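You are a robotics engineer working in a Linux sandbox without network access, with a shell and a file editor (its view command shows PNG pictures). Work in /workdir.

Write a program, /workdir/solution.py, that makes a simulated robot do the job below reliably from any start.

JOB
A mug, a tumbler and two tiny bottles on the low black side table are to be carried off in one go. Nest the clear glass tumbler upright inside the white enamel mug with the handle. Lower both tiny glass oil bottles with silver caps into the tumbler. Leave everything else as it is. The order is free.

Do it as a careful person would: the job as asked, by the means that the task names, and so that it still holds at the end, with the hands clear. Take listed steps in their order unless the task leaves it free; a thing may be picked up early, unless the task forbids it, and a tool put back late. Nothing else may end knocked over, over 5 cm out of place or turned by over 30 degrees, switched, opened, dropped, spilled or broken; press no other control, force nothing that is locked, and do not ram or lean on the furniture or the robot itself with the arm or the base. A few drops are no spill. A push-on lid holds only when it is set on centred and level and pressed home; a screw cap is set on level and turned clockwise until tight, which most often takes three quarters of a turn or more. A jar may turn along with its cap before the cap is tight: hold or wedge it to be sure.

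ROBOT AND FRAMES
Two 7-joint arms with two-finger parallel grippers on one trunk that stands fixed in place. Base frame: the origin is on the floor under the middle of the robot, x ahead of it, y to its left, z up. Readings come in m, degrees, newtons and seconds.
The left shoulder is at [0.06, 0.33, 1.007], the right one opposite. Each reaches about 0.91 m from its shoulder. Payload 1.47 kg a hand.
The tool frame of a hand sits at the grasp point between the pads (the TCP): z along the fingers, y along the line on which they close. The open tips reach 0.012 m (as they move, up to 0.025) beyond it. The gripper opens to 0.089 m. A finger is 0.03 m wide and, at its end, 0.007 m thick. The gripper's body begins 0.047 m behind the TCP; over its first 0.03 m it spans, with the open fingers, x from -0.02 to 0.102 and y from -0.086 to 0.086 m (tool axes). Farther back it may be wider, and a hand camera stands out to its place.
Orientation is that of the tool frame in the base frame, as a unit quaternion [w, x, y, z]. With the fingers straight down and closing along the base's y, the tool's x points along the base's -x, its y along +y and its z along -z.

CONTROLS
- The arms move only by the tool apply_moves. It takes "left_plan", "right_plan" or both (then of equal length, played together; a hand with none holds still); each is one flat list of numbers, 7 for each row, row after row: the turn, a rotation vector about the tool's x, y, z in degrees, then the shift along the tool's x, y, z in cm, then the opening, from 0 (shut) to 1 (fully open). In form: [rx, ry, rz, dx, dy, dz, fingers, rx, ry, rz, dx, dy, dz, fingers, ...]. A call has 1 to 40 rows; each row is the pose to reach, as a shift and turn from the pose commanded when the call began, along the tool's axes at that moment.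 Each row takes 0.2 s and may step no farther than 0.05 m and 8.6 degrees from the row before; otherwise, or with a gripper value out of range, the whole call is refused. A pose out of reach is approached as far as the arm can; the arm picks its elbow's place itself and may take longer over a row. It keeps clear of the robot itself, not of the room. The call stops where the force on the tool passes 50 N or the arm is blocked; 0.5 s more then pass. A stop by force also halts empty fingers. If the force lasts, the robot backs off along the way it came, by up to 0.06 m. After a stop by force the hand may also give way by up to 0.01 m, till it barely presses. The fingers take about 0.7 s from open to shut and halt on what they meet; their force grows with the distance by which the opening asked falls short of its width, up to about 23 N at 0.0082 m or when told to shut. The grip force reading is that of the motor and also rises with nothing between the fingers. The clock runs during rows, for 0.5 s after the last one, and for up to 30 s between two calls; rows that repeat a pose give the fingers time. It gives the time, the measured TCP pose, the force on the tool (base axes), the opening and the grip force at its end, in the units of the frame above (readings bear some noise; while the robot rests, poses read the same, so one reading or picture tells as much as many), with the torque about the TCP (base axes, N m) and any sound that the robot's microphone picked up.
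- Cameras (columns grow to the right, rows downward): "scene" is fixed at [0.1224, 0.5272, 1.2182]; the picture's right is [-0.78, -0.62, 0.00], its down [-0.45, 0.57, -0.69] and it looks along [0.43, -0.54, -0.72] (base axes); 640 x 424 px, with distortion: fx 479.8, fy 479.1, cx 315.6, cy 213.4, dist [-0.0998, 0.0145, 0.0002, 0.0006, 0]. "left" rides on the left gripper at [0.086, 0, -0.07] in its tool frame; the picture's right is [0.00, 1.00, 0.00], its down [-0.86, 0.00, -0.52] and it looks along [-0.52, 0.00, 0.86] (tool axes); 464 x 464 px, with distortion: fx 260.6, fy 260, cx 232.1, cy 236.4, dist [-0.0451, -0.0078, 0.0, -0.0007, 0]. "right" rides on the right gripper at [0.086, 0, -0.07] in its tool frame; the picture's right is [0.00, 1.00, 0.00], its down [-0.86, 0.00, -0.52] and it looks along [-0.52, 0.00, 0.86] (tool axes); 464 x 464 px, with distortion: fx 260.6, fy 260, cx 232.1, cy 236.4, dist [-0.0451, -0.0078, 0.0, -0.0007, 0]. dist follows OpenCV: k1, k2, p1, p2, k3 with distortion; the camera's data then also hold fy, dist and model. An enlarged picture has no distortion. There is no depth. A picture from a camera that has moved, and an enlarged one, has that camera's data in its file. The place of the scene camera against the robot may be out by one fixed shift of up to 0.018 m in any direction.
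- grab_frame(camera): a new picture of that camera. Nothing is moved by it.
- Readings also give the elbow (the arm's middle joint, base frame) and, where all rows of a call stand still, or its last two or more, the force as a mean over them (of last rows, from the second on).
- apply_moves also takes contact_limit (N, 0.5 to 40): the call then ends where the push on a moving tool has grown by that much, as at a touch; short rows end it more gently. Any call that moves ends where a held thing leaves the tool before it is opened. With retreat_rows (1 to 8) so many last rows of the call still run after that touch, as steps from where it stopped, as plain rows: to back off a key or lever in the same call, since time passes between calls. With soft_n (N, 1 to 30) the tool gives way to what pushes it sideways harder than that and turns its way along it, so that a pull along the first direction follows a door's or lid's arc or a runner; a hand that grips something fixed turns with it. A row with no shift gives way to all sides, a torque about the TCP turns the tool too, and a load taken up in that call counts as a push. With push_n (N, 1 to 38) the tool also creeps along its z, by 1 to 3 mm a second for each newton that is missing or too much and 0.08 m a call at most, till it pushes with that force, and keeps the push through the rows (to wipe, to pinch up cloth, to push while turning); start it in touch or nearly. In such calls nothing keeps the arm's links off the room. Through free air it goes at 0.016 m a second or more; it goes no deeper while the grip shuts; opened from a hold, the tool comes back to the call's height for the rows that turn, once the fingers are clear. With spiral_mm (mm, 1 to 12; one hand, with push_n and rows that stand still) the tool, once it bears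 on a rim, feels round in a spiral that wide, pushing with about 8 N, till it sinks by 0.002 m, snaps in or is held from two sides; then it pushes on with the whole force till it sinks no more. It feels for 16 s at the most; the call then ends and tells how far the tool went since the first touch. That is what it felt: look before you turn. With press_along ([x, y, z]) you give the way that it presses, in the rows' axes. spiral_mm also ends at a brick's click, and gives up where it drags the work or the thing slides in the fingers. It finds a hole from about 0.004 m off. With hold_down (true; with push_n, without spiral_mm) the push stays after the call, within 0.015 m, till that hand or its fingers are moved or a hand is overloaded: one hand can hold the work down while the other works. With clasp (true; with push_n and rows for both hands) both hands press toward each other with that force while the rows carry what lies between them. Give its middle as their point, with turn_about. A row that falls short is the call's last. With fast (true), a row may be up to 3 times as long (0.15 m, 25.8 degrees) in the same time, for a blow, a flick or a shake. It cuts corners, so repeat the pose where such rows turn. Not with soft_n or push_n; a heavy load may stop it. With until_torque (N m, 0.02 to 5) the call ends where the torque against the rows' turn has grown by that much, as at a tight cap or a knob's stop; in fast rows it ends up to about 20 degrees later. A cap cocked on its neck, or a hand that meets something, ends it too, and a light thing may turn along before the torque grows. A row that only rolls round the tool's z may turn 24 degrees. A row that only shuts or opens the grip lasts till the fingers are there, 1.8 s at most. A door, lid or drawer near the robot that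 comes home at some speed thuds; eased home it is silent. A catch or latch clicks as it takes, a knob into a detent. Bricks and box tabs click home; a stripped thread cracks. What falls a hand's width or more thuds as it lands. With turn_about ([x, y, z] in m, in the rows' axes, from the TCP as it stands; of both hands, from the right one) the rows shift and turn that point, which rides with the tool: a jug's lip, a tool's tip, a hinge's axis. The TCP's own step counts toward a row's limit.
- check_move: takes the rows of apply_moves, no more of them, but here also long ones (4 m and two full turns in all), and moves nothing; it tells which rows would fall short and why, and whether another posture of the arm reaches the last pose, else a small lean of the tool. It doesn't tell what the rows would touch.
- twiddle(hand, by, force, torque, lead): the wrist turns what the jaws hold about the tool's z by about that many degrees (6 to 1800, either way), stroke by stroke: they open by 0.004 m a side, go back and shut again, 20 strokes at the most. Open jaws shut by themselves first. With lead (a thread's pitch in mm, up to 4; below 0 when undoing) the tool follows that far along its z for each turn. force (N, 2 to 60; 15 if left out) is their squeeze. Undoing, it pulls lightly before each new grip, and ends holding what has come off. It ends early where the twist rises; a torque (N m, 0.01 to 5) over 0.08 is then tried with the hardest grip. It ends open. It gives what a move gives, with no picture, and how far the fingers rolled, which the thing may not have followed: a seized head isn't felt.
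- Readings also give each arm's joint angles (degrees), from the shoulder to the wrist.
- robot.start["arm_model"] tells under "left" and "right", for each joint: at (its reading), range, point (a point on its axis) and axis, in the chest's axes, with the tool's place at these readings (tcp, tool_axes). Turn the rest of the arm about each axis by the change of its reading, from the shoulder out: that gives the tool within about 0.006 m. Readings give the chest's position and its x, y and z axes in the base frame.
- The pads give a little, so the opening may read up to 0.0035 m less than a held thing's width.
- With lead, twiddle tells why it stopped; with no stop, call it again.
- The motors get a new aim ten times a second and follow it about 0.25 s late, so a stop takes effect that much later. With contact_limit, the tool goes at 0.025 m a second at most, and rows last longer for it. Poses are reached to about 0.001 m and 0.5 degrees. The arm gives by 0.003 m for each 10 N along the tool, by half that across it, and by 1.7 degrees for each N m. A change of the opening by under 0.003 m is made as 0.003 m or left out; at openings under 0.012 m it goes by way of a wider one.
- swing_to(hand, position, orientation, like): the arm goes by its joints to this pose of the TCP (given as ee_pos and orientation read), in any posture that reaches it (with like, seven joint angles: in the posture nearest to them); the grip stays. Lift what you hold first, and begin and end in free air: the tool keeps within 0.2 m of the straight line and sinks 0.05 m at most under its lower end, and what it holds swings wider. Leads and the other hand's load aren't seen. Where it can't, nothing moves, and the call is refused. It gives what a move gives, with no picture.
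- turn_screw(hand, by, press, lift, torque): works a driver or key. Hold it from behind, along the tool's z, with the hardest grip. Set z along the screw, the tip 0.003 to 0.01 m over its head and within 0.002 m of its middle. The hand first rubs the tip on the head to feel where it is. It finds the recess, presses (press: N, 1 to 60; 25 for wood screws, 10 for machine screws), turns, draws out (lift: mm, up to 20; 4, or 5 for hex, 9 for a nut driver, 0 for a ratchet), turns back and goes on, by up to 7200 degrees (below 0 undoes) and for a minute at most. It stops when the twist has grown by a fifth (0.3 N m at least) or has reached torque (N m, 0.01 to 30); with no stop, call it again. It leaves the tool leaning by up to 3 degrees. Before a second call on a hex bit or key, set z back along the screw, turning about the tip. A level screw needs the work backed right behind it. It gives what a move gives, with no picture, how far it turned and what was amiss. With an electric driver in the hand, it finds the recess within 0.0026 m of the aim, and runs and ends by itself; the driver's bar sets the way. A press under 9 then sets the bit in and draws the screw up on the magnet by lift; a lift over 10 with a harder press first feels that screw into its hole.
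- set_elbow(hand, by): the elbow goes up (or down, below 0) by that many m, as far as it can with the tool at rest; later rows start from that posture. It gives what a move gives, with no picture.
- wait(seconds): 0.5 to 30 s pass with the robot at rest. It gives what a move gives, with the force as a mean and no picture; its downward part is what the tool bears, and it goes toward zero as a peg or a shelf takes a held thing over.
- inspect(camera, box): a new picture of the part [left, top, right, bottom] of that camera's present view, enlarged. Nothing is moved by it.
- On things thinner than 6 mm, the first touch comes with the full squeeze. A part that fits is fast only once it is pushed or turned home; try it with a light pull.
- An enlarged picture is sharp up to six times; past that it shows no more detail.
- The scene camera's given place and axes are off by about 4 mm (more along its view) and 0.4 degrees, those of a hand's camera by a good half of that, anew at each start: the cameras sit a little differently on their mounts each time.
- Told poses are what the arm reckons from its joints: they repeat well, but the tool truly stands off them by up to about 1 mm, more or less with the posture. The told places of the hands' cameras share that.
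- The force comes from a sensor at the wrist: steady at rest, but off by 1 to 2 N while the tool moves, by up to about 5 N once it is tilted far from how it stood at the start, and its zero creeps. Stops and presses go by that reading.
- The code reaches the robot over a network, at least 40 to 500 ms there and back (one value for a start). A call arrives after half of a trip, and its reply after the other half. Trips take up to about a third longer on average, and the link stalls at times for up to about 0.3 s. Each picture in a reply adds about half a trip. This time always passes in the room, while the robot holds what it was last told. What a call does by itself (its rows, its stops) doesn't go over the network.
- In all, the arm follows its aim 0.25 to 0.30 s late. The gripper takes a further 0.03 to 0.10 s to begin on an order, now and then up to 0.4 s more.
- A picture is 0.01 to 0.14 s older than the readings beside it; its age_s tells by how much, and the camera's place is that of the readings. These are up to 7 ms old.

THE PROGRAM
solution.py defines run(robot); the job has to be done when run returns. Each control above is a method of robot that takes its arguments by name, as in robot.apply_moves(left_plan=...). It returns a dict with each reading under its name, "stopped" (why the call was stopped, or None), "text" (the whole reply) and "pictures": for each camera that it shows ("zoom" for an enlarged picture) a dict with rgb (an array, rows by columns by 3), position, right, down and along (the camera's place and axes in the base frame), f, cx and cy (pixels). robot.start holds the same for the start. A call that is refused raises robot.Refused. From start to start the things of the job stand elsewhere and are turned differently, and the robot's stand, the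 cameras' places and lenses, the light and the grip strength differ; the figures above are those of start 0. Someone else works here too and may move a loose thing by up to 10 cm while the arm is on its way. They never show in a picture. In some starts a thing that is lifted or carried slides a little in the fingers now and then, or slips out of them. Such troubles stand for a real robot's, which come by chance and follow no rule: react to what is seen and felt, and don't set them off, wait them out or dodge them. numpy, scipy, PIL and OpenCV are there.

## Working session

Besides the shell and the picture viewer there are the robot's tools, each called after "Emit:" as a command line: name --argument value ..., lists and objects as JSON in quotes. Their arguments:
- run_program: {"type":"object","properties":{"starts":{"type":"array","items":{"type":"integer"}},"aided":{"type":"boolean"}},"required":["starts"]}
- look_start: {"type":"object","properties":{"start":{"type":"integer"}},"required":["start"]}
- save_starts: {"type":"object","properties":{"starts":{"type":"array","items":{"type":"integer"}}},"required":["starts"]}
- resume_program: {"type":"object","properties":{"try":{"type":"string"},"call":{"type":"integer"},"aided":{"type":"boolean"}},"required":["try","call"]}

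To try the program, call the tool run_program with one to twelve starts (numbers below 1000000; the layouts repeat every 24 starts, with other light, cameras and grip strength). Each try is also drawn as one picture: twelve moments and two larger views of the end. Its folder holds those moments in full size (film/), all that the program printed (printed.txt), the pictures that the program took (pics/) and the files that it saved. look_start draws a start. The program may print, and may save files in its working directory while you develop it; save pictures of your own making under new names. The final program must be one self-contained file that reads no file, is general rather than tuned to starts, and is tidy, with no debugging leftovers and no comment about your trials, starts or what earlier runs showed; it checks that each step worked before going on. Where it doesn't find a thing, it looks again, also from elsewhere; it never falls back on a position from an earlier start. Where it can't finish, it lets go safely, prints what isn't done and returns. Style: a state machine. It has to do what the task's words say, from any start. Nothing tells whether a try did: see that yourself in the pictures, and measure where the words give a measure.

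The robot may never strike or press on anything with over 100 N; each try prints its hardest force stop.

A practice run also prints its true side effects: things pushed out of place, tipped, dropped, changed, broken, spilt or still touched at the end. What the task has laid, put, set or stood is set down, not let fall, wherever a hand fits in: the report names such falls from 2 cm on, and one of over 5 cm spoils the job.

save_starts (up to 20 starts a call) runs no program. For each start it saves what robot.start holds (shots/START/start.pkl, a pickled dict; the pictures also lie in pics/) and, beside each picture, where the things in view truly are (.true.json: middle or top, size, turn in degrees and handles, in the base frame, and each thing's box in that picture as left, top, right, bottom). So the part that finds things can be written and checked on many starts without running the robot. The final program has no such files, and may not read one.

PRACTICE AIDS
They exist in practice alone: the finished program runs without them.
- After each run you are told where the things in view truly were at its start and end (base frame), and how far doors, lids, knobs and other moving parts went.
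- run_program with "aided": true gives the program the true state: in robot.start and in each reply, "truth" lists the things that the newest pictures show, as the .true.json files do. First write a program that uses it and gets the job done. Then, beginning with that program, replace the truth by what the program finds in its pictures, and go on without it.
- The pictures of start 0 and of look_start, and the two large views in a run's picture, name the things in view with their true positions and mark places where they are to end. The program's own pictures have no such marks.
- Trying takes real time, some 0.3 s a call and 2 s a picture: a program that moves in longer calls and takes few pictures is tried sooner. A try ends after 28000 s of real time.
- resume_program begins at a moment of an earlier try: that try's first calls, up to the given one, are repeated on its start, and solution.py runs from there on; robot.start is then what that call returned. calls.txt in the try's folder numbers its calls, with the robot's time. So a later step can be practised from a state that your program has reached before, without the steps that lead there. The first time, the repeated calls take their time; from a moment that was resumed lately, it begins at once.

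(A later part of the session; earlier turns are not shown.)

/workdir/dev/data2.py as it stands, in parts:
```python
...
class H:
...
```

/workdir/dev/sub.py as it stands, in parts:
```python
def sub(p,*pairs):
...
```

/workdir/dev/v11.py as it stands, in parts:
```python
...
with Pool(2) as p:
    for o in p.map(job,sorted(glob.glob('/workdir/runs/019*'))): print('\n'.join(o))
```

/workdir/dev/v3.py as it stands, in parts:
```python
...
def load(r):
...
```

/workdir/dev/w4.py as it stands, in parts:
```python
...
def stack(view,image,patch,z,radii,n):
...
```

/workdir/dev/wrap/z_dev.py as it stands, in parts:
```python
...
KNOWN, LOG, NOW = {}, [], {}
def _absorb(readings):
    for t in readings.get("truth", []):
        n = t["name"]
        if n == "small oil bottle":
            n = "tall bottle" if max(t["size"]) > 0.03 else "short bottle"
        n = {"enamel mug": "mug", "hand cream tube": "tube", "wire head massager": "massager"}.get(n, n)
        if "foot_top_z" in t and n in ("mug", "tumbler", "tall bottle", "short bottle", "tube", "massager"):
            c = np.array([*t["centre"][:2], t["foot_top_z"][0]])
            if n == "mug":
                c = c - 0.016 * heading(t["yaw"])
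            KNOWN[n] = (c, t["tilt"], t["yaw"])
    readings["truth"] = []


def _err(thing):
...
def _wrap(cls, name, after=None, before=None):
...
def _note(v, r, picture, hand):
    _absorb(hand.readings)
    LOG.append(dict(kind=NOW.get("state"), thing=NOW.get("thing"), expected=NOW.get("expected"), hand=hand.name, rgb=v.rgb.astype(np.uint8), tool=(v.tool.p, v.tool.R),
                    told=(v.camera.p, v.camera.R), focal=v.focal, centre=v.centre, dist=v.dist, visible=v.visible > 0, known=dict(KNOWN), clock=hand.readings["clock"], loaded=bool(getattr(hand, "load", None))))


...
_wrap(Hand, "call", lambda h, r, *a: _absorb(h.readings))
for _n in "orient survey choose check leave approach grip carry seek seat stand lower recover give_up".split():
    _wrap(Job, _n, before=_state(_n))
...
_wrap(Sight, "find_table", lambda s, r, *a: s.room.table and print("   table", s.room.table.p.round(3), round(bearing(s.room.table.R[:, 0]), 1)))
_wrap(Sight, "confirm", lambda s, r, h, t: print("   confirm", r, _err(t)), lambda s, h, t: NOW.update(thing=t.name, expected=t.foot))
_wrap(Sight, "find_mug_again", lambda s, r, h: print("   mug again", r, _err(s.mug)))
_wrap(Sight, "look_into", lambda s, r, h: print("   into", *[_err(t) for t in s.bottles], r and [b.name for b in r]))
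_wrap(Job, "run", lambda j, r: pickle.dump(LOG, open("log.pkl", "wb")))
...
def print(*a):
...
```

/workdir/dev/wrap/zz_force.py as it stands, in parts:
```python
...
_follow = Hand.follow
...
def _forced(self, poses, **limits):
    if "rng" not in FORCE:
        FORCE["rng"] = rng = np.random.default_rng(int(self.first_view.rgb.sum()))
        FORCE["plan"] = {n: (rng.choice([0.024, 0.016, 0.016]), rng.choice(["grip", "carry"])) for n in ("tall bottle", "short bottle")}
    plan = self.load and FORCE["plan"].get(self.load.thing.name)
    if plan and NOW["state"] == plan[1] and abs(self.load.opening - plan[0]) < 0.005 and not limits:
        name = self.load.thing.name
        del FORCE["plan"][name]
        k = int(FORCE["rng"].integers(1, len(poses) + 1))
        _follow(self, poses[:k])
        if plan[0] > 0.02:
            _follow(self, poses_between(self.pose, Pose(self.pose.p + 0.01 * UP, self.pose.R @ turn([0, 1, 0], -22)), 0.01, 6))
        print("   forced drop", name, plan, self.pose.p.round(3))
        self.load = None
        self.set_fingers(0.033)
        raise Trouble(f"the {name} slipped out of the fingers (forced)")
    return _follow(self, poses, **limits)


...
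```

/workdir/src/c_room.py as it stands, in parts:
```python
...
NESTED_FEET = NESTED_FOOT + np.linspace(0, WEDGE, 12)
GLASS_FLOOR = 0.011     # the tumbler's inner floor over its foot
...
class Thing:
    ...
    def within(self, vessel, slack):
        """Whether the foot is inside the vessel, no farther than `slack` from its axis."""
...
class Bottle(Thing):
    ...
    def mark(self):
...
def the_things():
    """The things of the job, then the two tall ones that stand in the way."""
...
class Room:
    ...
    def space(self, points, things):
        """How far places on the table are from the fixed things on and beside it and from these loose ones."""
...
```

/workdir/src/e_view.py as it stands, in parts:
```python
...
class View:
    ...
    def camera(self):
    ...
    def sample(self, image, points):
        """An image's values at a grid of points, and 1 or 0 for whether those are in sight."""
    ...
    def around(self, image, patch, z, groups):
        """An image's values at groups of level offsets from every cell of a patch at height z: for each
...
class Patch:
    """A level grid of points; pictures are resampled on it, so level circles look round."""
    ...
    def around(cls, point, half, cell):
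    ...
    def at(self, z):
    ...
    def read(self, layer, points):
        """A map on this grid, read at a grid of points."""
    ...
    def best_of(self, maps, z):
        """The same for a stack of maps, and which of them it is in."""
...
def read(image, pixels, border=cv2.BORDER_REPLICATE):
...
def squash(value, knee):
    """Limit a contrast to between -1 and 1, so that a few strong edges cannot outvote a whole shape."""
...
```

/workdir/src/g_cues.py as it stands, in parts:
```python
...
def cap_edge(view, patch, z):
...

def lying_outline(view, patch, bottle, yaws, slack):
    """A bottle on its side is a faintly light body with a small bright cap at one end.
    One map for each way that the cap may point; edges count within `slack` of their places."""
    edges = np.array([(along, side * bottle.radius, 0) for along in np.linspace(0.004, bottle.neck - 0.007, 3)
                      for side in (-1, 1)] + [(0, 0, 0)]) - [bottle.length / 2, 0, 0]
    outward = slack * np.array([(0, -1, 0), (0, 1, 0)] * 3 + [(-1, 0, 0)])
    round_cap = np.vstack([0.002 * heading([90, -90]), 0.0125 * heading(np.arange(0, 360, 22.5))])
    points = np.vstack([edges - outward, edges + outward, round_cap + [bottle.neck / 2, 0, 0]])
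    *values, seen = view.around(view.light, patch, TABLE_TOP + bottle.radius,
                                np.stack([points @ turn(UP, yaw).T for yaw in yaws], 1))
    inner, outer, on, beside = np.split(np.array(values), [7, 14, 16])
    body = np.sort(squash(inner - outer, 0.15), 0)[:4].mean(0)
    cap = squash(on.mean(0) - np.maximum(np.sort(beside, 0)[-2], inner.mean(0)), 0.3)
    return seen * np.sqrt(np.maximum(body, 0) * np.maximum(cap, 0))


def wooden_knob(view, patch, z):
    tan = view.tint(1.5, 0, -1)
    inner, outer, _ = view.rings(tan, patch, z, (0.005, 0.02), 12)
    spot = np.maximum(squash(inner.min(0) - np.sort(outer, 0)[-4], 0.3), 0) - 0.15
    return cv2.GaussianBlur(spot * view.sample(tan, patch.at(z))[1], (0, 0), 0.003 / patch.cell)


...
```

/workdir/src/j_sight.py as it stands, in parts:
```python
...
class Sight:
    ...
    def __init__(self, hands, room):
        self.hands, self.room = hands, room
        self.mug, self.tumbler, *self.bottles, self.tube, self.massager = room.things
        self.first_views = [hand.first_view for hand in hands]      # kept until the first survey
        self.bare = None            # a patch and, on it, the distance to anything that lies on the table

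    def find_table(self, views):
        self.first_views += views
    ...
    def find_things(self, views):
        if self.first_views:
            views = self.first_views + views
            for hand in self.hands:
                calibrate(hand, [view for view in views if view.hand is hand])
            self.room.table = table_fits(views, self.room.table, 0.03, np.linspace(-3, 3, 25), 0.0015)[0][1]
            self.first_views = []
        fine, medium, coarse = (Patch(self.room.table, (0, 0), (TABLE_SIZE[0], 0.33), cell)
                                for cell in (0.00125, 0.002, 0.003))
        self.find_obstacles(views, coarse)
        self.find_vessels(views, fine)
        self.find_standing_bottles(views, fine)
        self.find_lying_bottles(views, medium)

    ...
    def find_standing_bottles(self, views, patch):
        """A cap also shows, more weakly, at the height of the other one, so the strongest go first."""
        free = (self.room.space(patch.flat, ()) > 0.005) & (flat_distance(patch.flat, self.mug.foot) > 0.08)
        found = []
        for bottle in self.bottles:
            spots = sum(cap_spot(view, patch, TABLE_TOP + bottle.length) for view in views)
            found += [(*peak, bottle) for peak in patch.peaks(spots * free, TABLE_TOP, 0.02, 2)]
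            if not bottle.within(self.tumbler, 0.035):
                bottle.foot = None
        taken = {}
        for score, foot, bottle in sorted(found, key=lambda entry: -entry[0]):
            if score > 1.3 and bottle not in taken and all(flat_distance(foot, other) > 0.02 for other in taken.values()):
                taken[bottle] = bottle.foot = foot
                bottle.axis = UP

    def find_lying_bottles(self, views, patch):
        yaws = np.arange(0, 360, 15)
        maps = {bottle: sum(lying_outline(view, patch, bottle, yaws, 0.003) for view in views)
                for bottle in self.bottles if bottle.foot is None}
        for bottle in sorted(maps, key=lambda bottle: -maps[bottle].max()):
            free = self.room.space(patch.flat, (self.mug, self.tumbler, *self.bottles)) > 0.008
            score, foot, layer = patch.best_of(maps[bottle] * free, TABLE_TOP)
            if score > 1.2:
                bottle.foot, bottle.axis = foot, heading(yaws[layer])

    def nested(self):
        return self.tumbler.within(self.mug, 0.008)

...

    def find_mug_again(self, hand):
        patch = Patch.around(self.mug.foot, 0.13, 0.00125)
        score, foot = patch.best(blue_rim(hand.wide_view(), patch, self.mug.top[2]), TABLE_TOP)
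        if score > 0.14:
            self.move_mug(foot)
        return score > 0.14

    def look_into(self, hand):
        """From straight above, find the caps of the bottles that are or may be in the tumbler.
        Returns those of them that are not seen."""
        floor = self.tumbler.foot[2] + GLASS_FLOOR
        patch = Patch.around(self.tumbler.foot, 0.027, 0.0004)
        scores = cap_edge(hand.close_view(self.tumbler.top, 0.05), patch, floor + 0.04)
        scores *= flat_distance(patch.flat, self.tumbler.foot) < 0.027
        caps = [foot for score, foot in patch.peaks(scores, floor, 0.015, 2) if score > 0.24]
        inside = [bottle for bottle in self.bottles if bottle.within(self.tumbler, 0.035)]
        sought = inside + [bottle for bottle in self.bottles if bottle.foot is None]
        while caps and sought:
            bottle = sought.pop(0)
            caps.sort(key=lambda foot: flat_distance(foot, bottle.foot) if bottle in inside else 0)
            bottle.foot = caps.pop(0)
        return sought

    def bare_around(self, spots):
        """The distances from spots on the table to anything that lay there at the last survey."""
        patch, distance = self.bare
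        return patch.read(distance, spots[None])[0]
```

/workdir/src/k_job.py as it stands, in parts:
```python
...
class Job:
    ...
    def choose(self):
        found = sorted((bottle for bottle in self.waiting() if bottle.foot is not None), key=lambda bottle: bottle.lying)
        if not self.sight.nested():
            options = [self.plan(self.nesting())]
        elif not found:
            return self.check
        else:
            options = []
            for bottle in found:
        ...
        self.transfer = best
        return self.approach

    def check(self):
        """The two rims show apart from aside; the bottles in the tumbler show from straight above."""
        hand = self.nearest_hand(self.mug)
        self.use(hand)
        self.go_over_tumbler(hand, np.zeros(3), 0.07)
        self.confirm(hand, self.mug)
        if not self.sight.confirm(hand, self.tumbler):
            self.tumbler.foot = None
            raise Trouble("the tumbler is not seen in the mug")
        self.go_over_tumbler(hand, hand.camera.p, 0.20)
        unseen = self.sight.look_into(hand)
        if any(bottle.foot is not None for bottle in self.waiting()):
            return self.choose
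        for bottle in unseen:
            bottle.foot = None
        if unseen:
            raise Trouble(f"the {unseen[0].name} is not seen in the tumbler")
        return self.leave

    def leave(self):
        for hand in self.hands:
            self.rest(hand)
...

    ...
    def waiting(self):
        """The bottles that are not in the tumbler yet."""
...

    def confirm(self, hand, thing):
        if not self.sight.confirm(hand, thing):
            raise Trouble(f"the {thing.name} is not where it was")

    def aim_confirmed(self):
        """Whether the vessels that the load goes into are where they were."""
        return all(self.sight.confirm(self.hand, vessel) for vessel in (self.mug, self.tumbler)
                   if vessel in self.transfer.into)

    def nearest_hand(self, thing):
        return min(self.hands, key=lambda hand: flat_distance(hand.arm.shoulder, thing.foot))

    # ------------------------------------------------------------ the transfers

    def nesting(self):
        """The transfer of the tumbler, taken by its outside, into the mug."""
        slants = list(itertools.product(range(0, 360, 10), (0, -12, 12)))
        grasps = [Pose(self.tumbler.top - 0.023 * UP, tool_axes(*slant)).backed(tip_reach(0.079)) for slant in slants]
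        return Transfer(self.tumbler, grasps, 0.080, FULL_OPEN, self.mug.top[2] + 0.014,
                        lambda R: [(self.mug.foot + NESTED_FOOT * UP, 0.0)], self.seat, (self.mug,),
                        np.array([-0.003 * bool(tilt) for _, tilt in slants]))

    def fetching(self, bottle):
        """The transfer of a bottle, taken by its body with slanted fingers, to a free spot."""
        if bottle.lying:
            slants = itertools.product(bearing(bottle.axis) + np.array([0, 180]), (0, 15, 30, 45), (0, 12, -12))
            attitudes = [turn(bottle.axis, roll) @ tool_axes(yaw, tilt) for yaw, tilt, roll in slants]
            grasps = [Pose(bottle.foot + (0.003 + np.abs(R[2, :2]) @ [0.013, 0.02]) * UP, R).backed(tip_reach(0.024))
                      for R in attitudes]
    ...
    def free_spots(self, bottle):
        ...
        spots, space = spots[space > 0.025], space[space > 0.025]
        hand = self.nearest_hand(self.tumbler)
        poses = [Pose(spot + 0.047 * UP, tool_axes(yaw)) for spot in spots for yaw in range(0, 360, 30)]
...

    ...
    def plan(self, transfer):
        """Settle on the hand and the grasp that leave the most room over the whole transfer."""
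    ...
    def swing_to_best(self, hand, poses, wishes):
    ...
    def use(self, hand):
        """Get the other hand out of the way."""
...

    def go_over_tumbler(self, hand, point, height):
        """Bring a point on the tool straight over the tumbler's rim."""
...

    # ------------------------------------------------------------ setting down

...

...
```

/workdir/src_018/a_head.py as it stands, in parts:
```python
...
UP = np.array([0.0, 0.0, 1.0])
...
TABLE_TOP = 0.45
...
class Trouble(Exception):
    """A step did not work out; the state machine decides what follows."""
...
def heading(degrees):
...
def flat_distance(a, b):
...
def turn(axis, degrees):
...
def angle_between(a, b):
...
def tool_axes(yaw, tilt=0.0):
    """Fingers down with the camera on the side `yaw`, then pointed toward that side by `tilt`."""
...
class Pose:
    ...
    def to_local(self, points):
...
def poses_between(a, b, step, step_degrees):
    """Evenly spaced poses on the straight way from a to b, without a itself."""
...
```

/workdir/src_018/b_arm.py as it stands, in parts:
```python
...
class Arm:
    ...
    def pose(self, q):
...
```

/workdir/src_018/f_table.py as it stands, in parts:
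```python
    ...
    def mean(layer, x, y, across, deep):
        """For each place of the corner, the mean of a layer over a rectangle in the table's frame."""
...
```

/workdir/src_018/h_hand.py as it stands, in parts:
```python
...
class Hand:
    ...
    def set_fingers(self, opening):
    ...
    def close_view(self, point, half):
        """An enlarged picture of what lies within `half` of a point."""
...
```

View /workdir/dev/t.png

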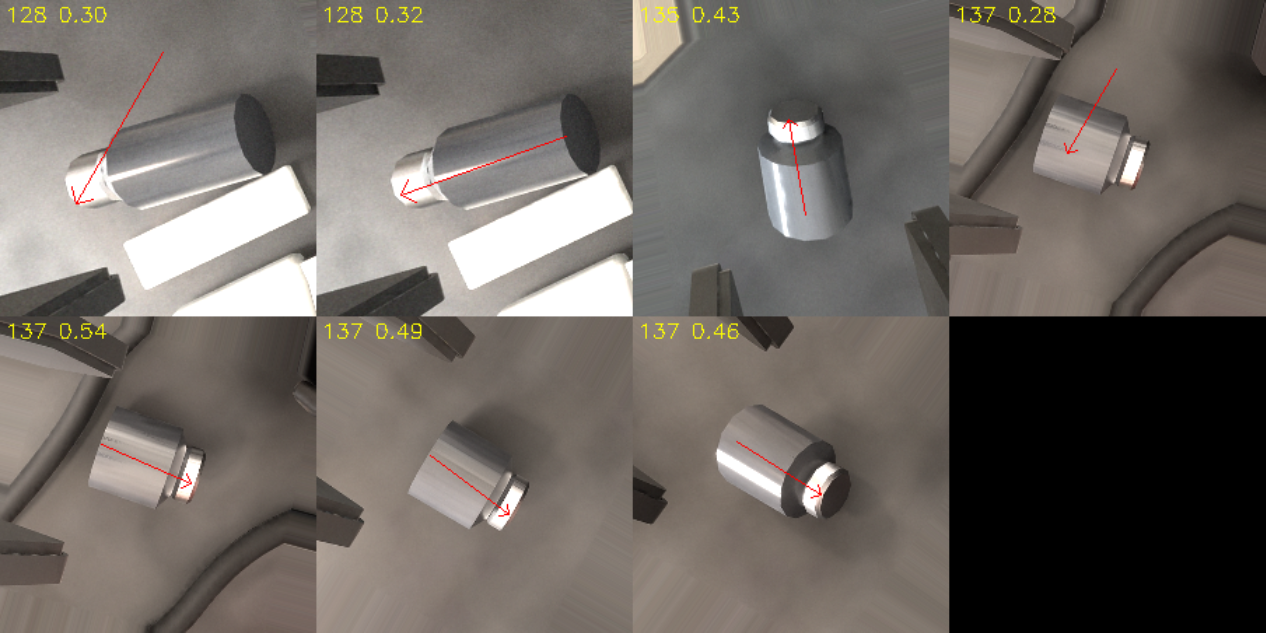

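```bash
cd /workdir/dev; cat > e.py <<'E'
p='/workdir/src/g_cues.py';s=open(p).read()
a=s.index('def lying_outline');b=s.index('def wooden_knob')
s=s[:a]+'''def along_bottle(view, patch, z, bottle, yaws, points):
    """The light at points (from its bottom toward its cap, sideways) of a lying bottle, for each cell
    that its middle may be on and each way that it may point; and lastly where they are in sight."""
    points = np.pad(points, ((0, 0), (0, 1))) - [bottle.length / 2, 0, 0]
    *light, seen = view.around(view.light, patch, z, np.stack([points @ turn(UP, yaw).T for yaw in yaws], 1))
    return np.array(light), seen


def lying_blur(view, patch, z, bottle, yaws):
    """From afar, a lying bottle is a faintly light body with a small bright cap at one end."""
    edges = np.array([(along, side * bottle.radius) for along in np.linspace(0.004, bottle.neck - 0.007, 3)
                      for side in (-1, 1)] + [(0, 0)])
    outward = 0.003 * np.array([(0, -1), (0, 1)] * 3 + [(-1, 0)])
    round_cap = np.vstack([0.002 * heading([90, -90]), 0.0125 * heading(np.arange(0, 360, 22.5))])[:, :2]
    points = np.vstack([edges - outward, edges + outward, round_cap + [(bottle.neck + bottle.length) / 2, 0]])
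    light, seen = along_bottle(view, patch, z, bottle, yaws, points)
    inner, outer, on, beside = np.split(light, [7, 14, 16])
    body = np.sort(squash(inner - outer, 0.15), 0)[:4].mean(0)
    cap = squash(on.mean(0) - np.maximum(np.sort(beside, 0)[-2], inner.mean(0)), 0.3)
    return seen * np.sqrt(np.maximum(body, 0) * np.maximum(cap, 0))


def lying_edges(view, patch, z, bottle, yaws):
    """From near, the sides of its body and of its cap are sharp edges, lighter or darker than the ground."""
    sides = [(along, bottle.radius) for along in np.linspace(0.001, bottle.neck - 0.005, 6)]
    sides += [(along, 0.0073) for along in np.linspace(bottle.neck + 0.002, bottle.length - 0.001, 3)]
    points = [(along, side * (off + step)) for step in (-0.0008, 0.0008) for along, off in sides for side in (-1, 1)]
    light, seen = along_bottle(view, patch, z, bottle, yaws, points)
    return seen * np.sort(squash(np.abs(np.subtract(*np.split(light, 2))), 0.1), 0)[:14].mean(0)


'''+s[b:]
open(p,'w').write(s)
E
python3 e.py; cat > v10.py <<'E'
from v3 import *
tiles=[]
things={t.name:t for t in the_things()}
yaws=np.arange(0,360,3)
def show(v,c,z,names,half,tag):
    P=Patch.around(c,0.045,0.0004)
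    im=np.clip(1.3*np.dstack([v.sample(v.rgb[...,k],P.at(z))[0] for k in range(3)]),0,255).astype(np.uint8).copy()
    p=Patch.around(c,half,0.0005)
    for n in names:
        s,f,l=p.best_of(lying_edges(v,p,z,things[n],yaws),0.45)
        a=(f-c)[:2]/0.0004+112;d=heading(yaws[l])[:2]*things[n].length/2/0.0004
        cv2.arrowedLine(im,tuple((a-d).astype(int).tolist()),tuple((a+d).astype(int).tolist()),(255,0,0) if n[0]=='t' else (0,255,0),1)
        tag+=f" {n[0]}{s:.2f}"
    cv2.putText(im,tag,(3,15),0,0.5,(255,255,0),1);tiles.append(im)
for r in sorted(glob.glob('/workdir/runs/019*')):
    V,S,T=load(r);k=0
    for v in V:
        n=v.e['thing']
        if n and 'bottle' in n and v.e['kind'] in('approach','stand'):
            if v.e['known'][n][1]>45 or (k:=k+1)==3: show(v,v.e['expected'],0.462,['tall bottle','short bottle'],0.013,r[-3:]+n[0])
    C=[v for i,v in enumerate(V) if v.e['kind']=='check' and V[i-1].e['kind']=='check' and V[i-2].e['kind']=='check']
    for v in C[1:][-2:]:
        tum=v.e['known']['tumbler'][0];show(v,tum,tum[2]+0.023,['tall bottle','short bottle'],0.02,r[-3:])
tiles+=[tiles[0]*0]*(-len(tiles)%7)
cv2.imwrite('t.png',np.vstack([np.hstack(tiles[i:i+7]) for i in range(0,len(tiles),7)])[...,::-1])
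E
time python3 v10.py
```

```text
real	0m11.857s
user	0m9.296s
sys	0m2.427s
```

View /workdir/dev/t.png

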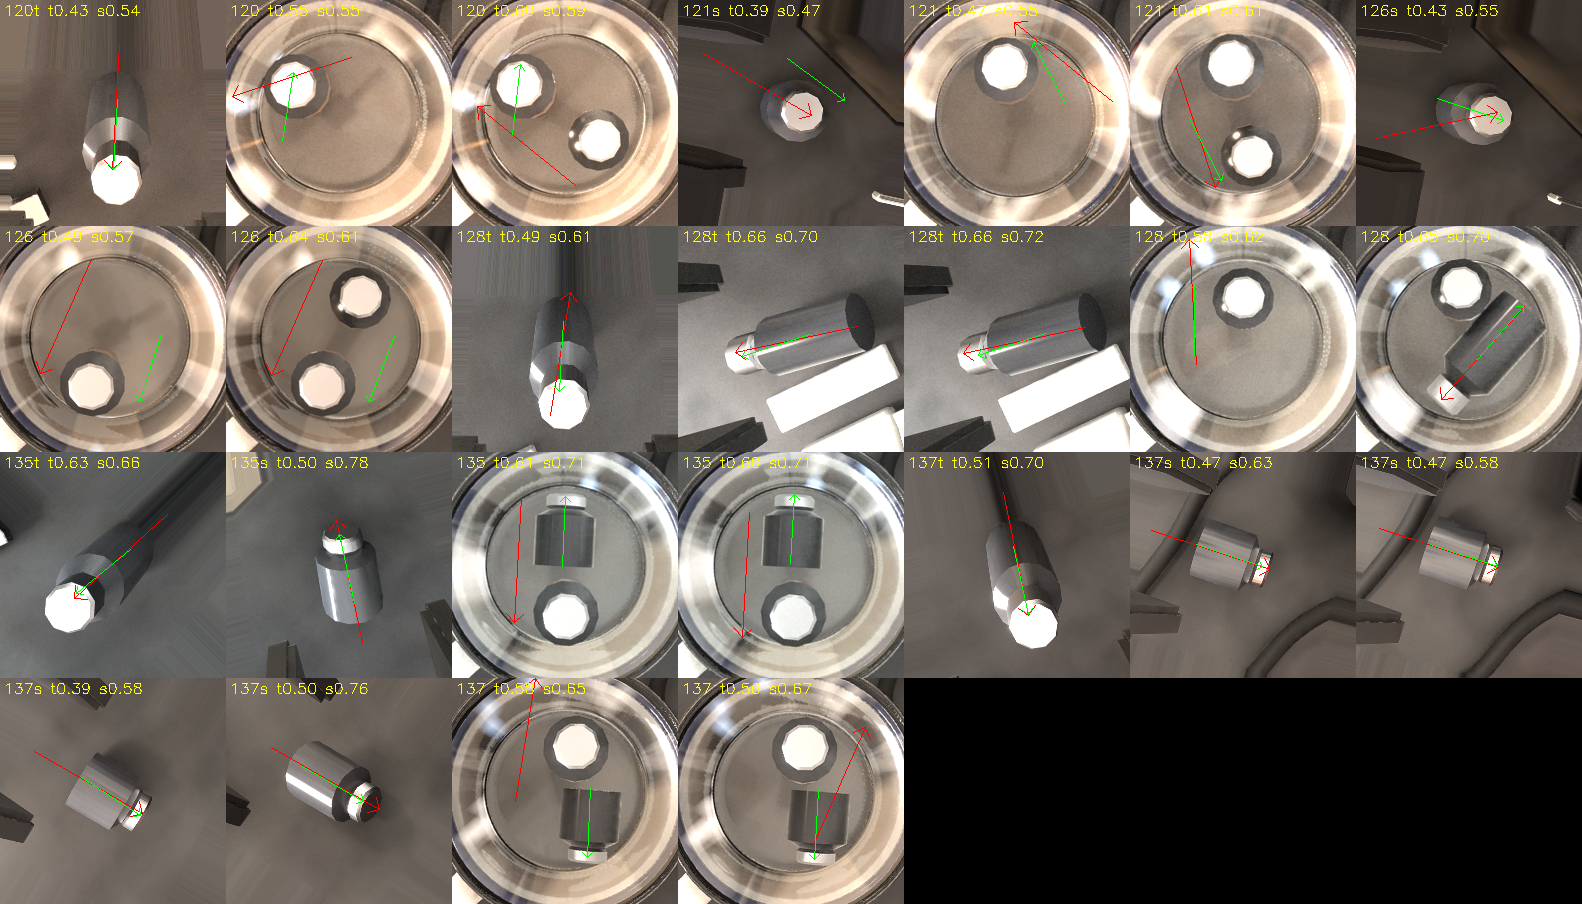

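```bash
cd /workdir/dev; cat > e.py <<'E'
p='/workdir/src/g_cues.py';s=open(p).read()
a=s.index('def lying_edges');b=s.index('def wooden_knob')
s=s[:a]+'''def lying_edges(view, patch, z, bottle, yaws):
    """From near, the sides of its body and of its cap are straight edges, lighter or darker than the ground."""
    sides = [(along, bottle.radius) for along in np.linspace(0.001, bottle.neck - 0.005, 6)]
    sides += [(along, 0.0073) for along in np.linspace(bottle.neck + 0.002, bottle.length - 0.001, 3)]
    points = [(along, side * (off + step)) for step in (-0.0008, 0.0008) for along, off in sides for side in (-1, 1)]
    light, seen = along_bottle(view, patch, z, bottle, yaws, points)
    inner, outer = light.reshape(2, len(sides), 2, *seen.shape)
    steps = squash(inner - outer, 0.1)
    body, cap = (np.abs(part.mean(0)) - part.std(0) for part in np.split(steps, [6]))
    return seen * (0.7 * body.min(0) + 0.3 * cap.mean(0))


'''+s[b:]
open(p,'w').write(s)
E
python3 e.py; sed -i 's/cv2.putText(im,tag,(3,15),0,0.5,(255,255,0),1)/im[:20]=0;cv2.putText(im,tag,(3,15),0,0.5,(255,255,0),1)/' v10.py; time python3 v10.py
```

```text
real	0m10.005s
user	0m7.990s
sys	0m2.255s
```

View /workdir/dev/t.png

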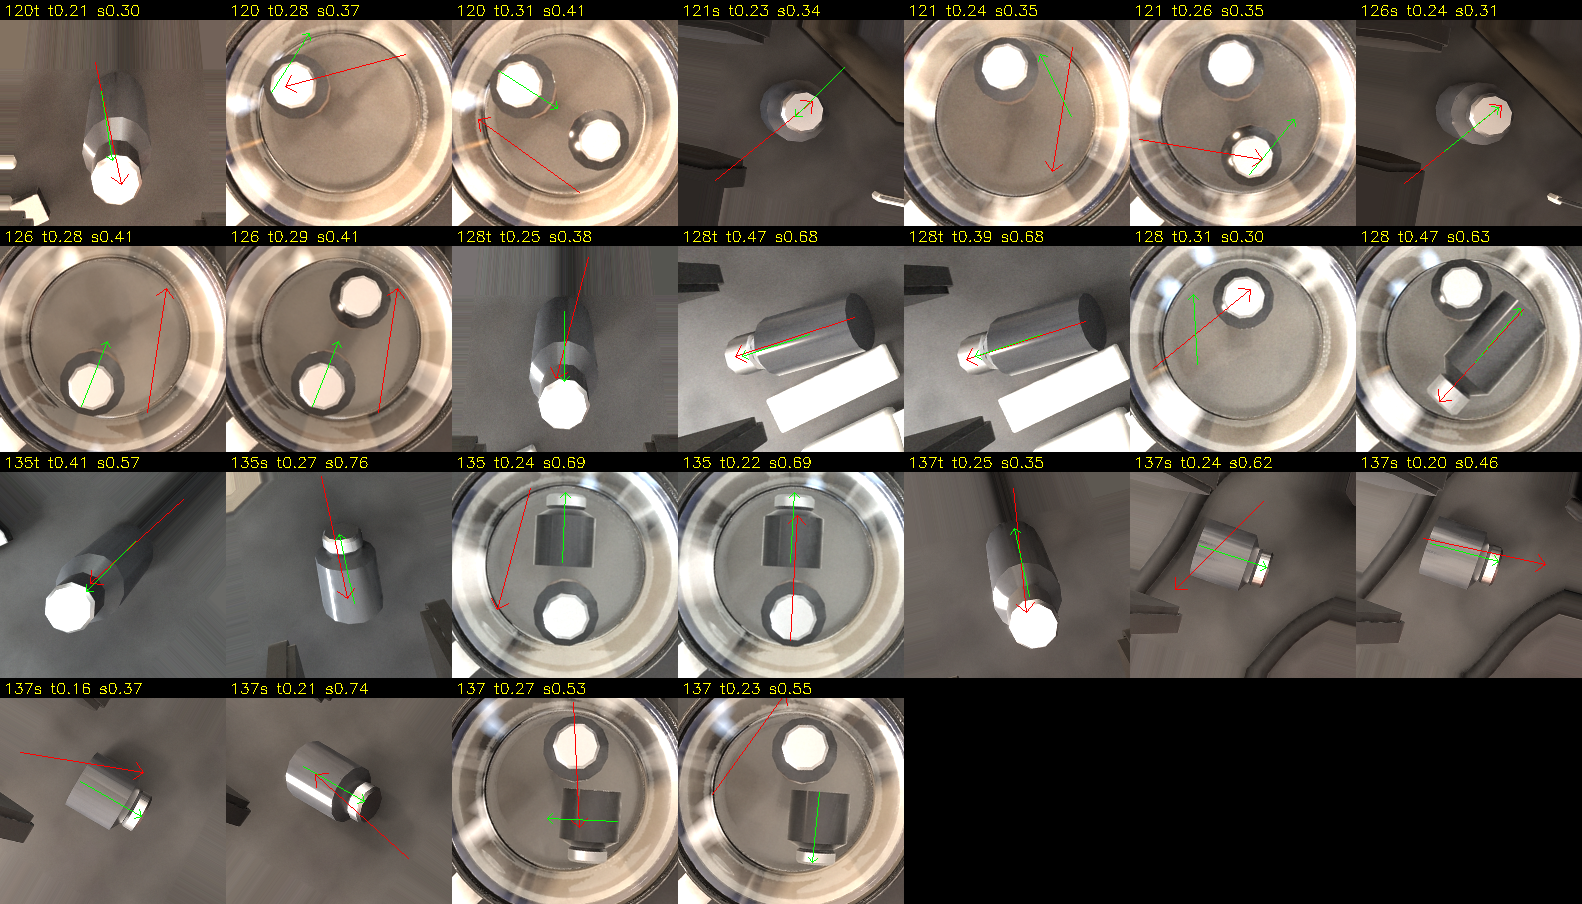

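```bash
cd /workdir/dev; cat > e.py <<'E'
from sub import sub
sub('g_cues.py','np.linspace(0.001, bottle.neck - 0.005, 6)','np.linspace(0.001, 0.77 * bottle.neck, 6)')
p='/workdir/src/j_sight.py';s=open(p).read()
a=s.index('    def find_lying_bottles');b=s.index('    def nested(self)')
s=s[:a]+'''    def guess_lying_bottles(self, views, patch):
        self.guesses = []
        for bottle in (bottle for bottle in self.bottles if bottle.foot is None):
            maps = sum(lying_blur(view, patch, TABLE_TOP + bottle.radius, bottle, range(0, 360, 15)) for view in views)
            free = self.room.space(patch.flat, (self.mug, self.tumbler)) > 0.008
            peaks = patch.peaks(maps.max(0) * free, TABLE_TOP, 0.03, 3)
            self.guesses += [(bottle, foot) for score, foot in peaks if score > 0.9]

'''+s[b:]
a=s.index('    def confirm(');b=s.index('    def find_mug_again')
s=s[:a]+'''    def confirm(self, hand, thing):
        """Take a close look at a thing and correct its place. Tells whether it is about where it was."""
        if thing.lying:
            return self.look_for_lying(hand, thing, thing.foot)
        view = hand.close_view(thing.top, thing.mark[0] + 0.025)
        patch = Patch.around(thing.foot, 0.013, 0.0004)
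        cue, least = {self.mug: (blue_rim, 0.3), self.tumbler: (glass_edges, 0.2)}.get(thing, (cap_edge, 0.25))
        rises = NESTED_FEET if thing is self.tumbler and self.nested() else [0.0]
        maps = np.array([cue(view, patch, TABLE_TOP + rise + thing.mark[1]) for rise in rises])
        score, foot, layer = patch.best_of(maps - np.median(maps), TABLE_TOP)
        if score < least or flat_distance(foot, thing.foot) > 0.012:
            return False
        thing.foot = foot + rises[layer] * UP
        return True

    def look_for_lying(self, hand, bottle, place, span=0.013):
        """Whether the bottle lies within `span` of a place, clear of the other one; if so, note how."""
        view = hand.close_view(place + bottle.radius * UP, span + bottle.length / 2 + 0.01)
        patch, yaws = Patch.around(place, span, 0.0005), np.arange(0, 360, 3)
        other = [thing for thing in self.bottles if thing is not bottle and not thing.lying]
        free = (flat_distance(patch.flat, place) < span) & (self.room.space(patch.flat, other) > 0.005)
        maps = lying_edges(view, patch, place[2] + bottle.radius, bottle, yaws)
        score, foot, layer = patch.best_of(maps * free, place[2])
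        if score > 0.34:
            bottle.foot, bottle.axis = foot, heading(yaws[layer])
        return score > 0.34

'''+s[b:]
a=s.index('    def look_into(');b=s.index('    def bare_around')
s=s[:a]+'''    def look_into(self, hand):
        """From straight above, find the bottles that are or may be in the tumbler."""
        floor = self.tumbler.foot + GLASS_FLOOR * UP
        patch = Patch.around(floor, 0.027, 0.0004)
        scores = cap_edge(hand.close_view(self.tumbler.top, 0.05), patch, floor[2] + 0.04)
        scores *= flat_distance(patch.flat, floor) < 0.027
        caps = [foot for score, foot in patch.peaks(scores, floor[2], 0.015, 2) if score > 0.24]
        inside = [bottle for bottle in self.bottles if bottle.within(self.tumbler, 0.035)]
        lost = [bottle for bottle in self.bottles if bottle.foot is None]
        for bottle in sorted(inside, key=lambda bottle: bottle.lying) + lost:
            if caps:
                caps.sort(key=lambda foot: flat_distance(foot, bottle.foot) if bottle in inside else 0)
                bottle.foot, bottle.axis = caps.pop(0), UP
            elif not self.look_for_lying(hand, bottle, floor, 0.036 - bottle.length / 2):
                bottle.foot = None

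'''+s[b:]
open(p,'w').write(s)
sub('j_sight.py','self.find_lying_bottles(views, medium)','self.guess_lying_bottles(views, medium)',
'''distance to anything that lies on the table
''','''distance to anything that lies on the table
        self.guesses = []           # (bottle, place) where the last survey hints at a lying bottle
''','self.mug.foot) > 0.08)','self.mug.foot) > 0.09)','score > 1.3 and','score > 1.5 and')
p='/workdir/src/k_job.py';s=open(p).read()
a=s.index('    def check(self)');b=s.index('    def leave(')
s=s[:a]+'''    def check(self):
        """The two rims show apart from aside; the bottles in the tumbler show from straight above."""
        hand = self.go_to_look(self.tumbler.top, slant=33)
        self.confirm(hand, self.mug)
        if not self.sight.confirm(hand, self.tumbler):
            self.tumbler.foot = None
            raise Trouble("the tumbler is not seen in the mug")
        self.sight.look_into(self.go_to_look(self.tumbler.top))
        return self.search if self.waiting() else self.leave

    def search(self):
        """Look from close above at each place where a missing bottle may lie."""
        while self.sight.guesses:
            bottle, place = self.sight.guesses.pop(0)
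            if bottle.foot is None and self.room.space(place, self.sight.bottles) > 0:
                self.sight.look_for_lying(self.go_to_look(place), bottle, place)
        if all(bottle.foot is None for bottle in self.waiting()):
            raise Trouble(f"the {self.waiting()[0].name} is not seen")
        return self.choose

'''+s[b:]
a=s.index('    def go_over_tumbler');b=s.index('    # ------------------------------------------------------------ setting down')
s=s[:a]+'''    def go_to_look(self, target, slant=0):
        """Bring the nearer hand's camera close over a point, `slant` degrees aside. Returns that hand."""
        hand = self.nearest_hand(target)
        self.use(hand)
        poses, wishes = [], []
        for yaw, tilt, distance in itertools.product(range(0, 360, 15), range(0, 35 - slant, 15), (0.2, 0.3, 0.4)):
            R = tool_axes(yaw, tilt)
            eye = target - distance * tool_axes(yaw, -slant)[:, 2]
            poses.append(Pose(eye - R @ hand.camera.p, R))
            wishes.append(-1e-4 * angle_between(R, hand.pose.R) - 0.3 * distance)
        self.swing_to_best(hand, poses, np.array(wishes))
        return hand

'''+s[b:]
open(p,'w').write(s)
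sub('k_job.py','''    def nearest_hand(self, thing):
        return min(self.hands, key=lambda hand: flat_distance(hand.arm.shoulder, thing.foot))''','''    def nearest_hand(self, point):
        return min(self.hands, key=lambda hand: flat_distance(hand.arm.shoulder, point))''','self.nearest_hand(self.tumbler)','self.nearest_hand(self.tumbler.foot)')
sub('/workdir/dev/wrap/z_dev.py','check leave','check search leave','''_wrap(Sight, "look_into"''','''_wrap(Sight, "look_for_lying", lambda s, r, h, b, p, *a: print("   lying?", r, s.room.table.to_local(p).round(3), _err(b), round(NOW["score"], 2)), lambda s, h, b, p, *a: NOW.update(thing=b.name, expected=p))
_wrap(Patch, "best_of", lambda s, r, *a: NOW.update(score=r[0]))
_wrap(Sight, "look_into"''','''print("   confirm", r, _err(t))''','''print("   confirm", r, _err(t), round(NOW["score"], 2))''')
sub('/workdir/dev/wrap/zz_force.py','''        self.load = None
        self.set_fingers(0.033)''','''        if plan[0] < 0.02:
            _follow(self, poses_between(self.pose, Pose(self.pose.p, self.pose.R @ turn([0, 1, 0], 14)), 0.01, 6))
        self.load = None
        self.set_fingers(0.033)''','turn([0, 1, 0], -22)','turn([0, 1, 0], -35)','self.pose.p + 0.01 * UP','self.pose.p + 0.015 * UP')
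E
PYTHONPATH=. python3 e.py; python3 fake.py 0 6| grep -v plan; python3 build.py wrap/z_dev.py wrap/zz_force.py
```

```text
=== start 0
the tall bottle is let go without a touch
the short bottle is let go without a touch
The tumbler is nested in the mug and both bottles are in the tumbler.
mGsGmGsGssGssGsGsssGsGsGsmmmmmmmmmmmmmmmmmmmmmmmmmmmmmmmmmmmmmmmmmmmmmmmmssssssmmmmmmmmmmmmmmmmmmmmmmmmmmssssssmmmmmmmmmmmmmmmmmmmmmmmmmmmmmmsssssssmmmmmmmmmmmmmmmmmmmmmmmmmmsssssmmmmmmmmmmmmmmsss 11.7
=== start 6
the tall bottle is let go without a touch
the short bottle is let go without a touch
The tumbler is nested in the mug and both bottles are in the tumbler.
mGsGmGsGssGssGssGsssGsGsGsmmmmmmmmmmmmmmmmmmmmmmmmmmmmmmmmmmmmmmmmmmmmmmmmsssssmmmmmmmmmmmmmmmmmmmmmmmmmmssssssmmmmmmmmmmmmmmmmmmmmmmmmmmmmmmsssssmmmmmmmmmmmmmmmmmmmmmmmmmmssmmmmmmmmmmmmmmsss 15.0
1692 lines
```

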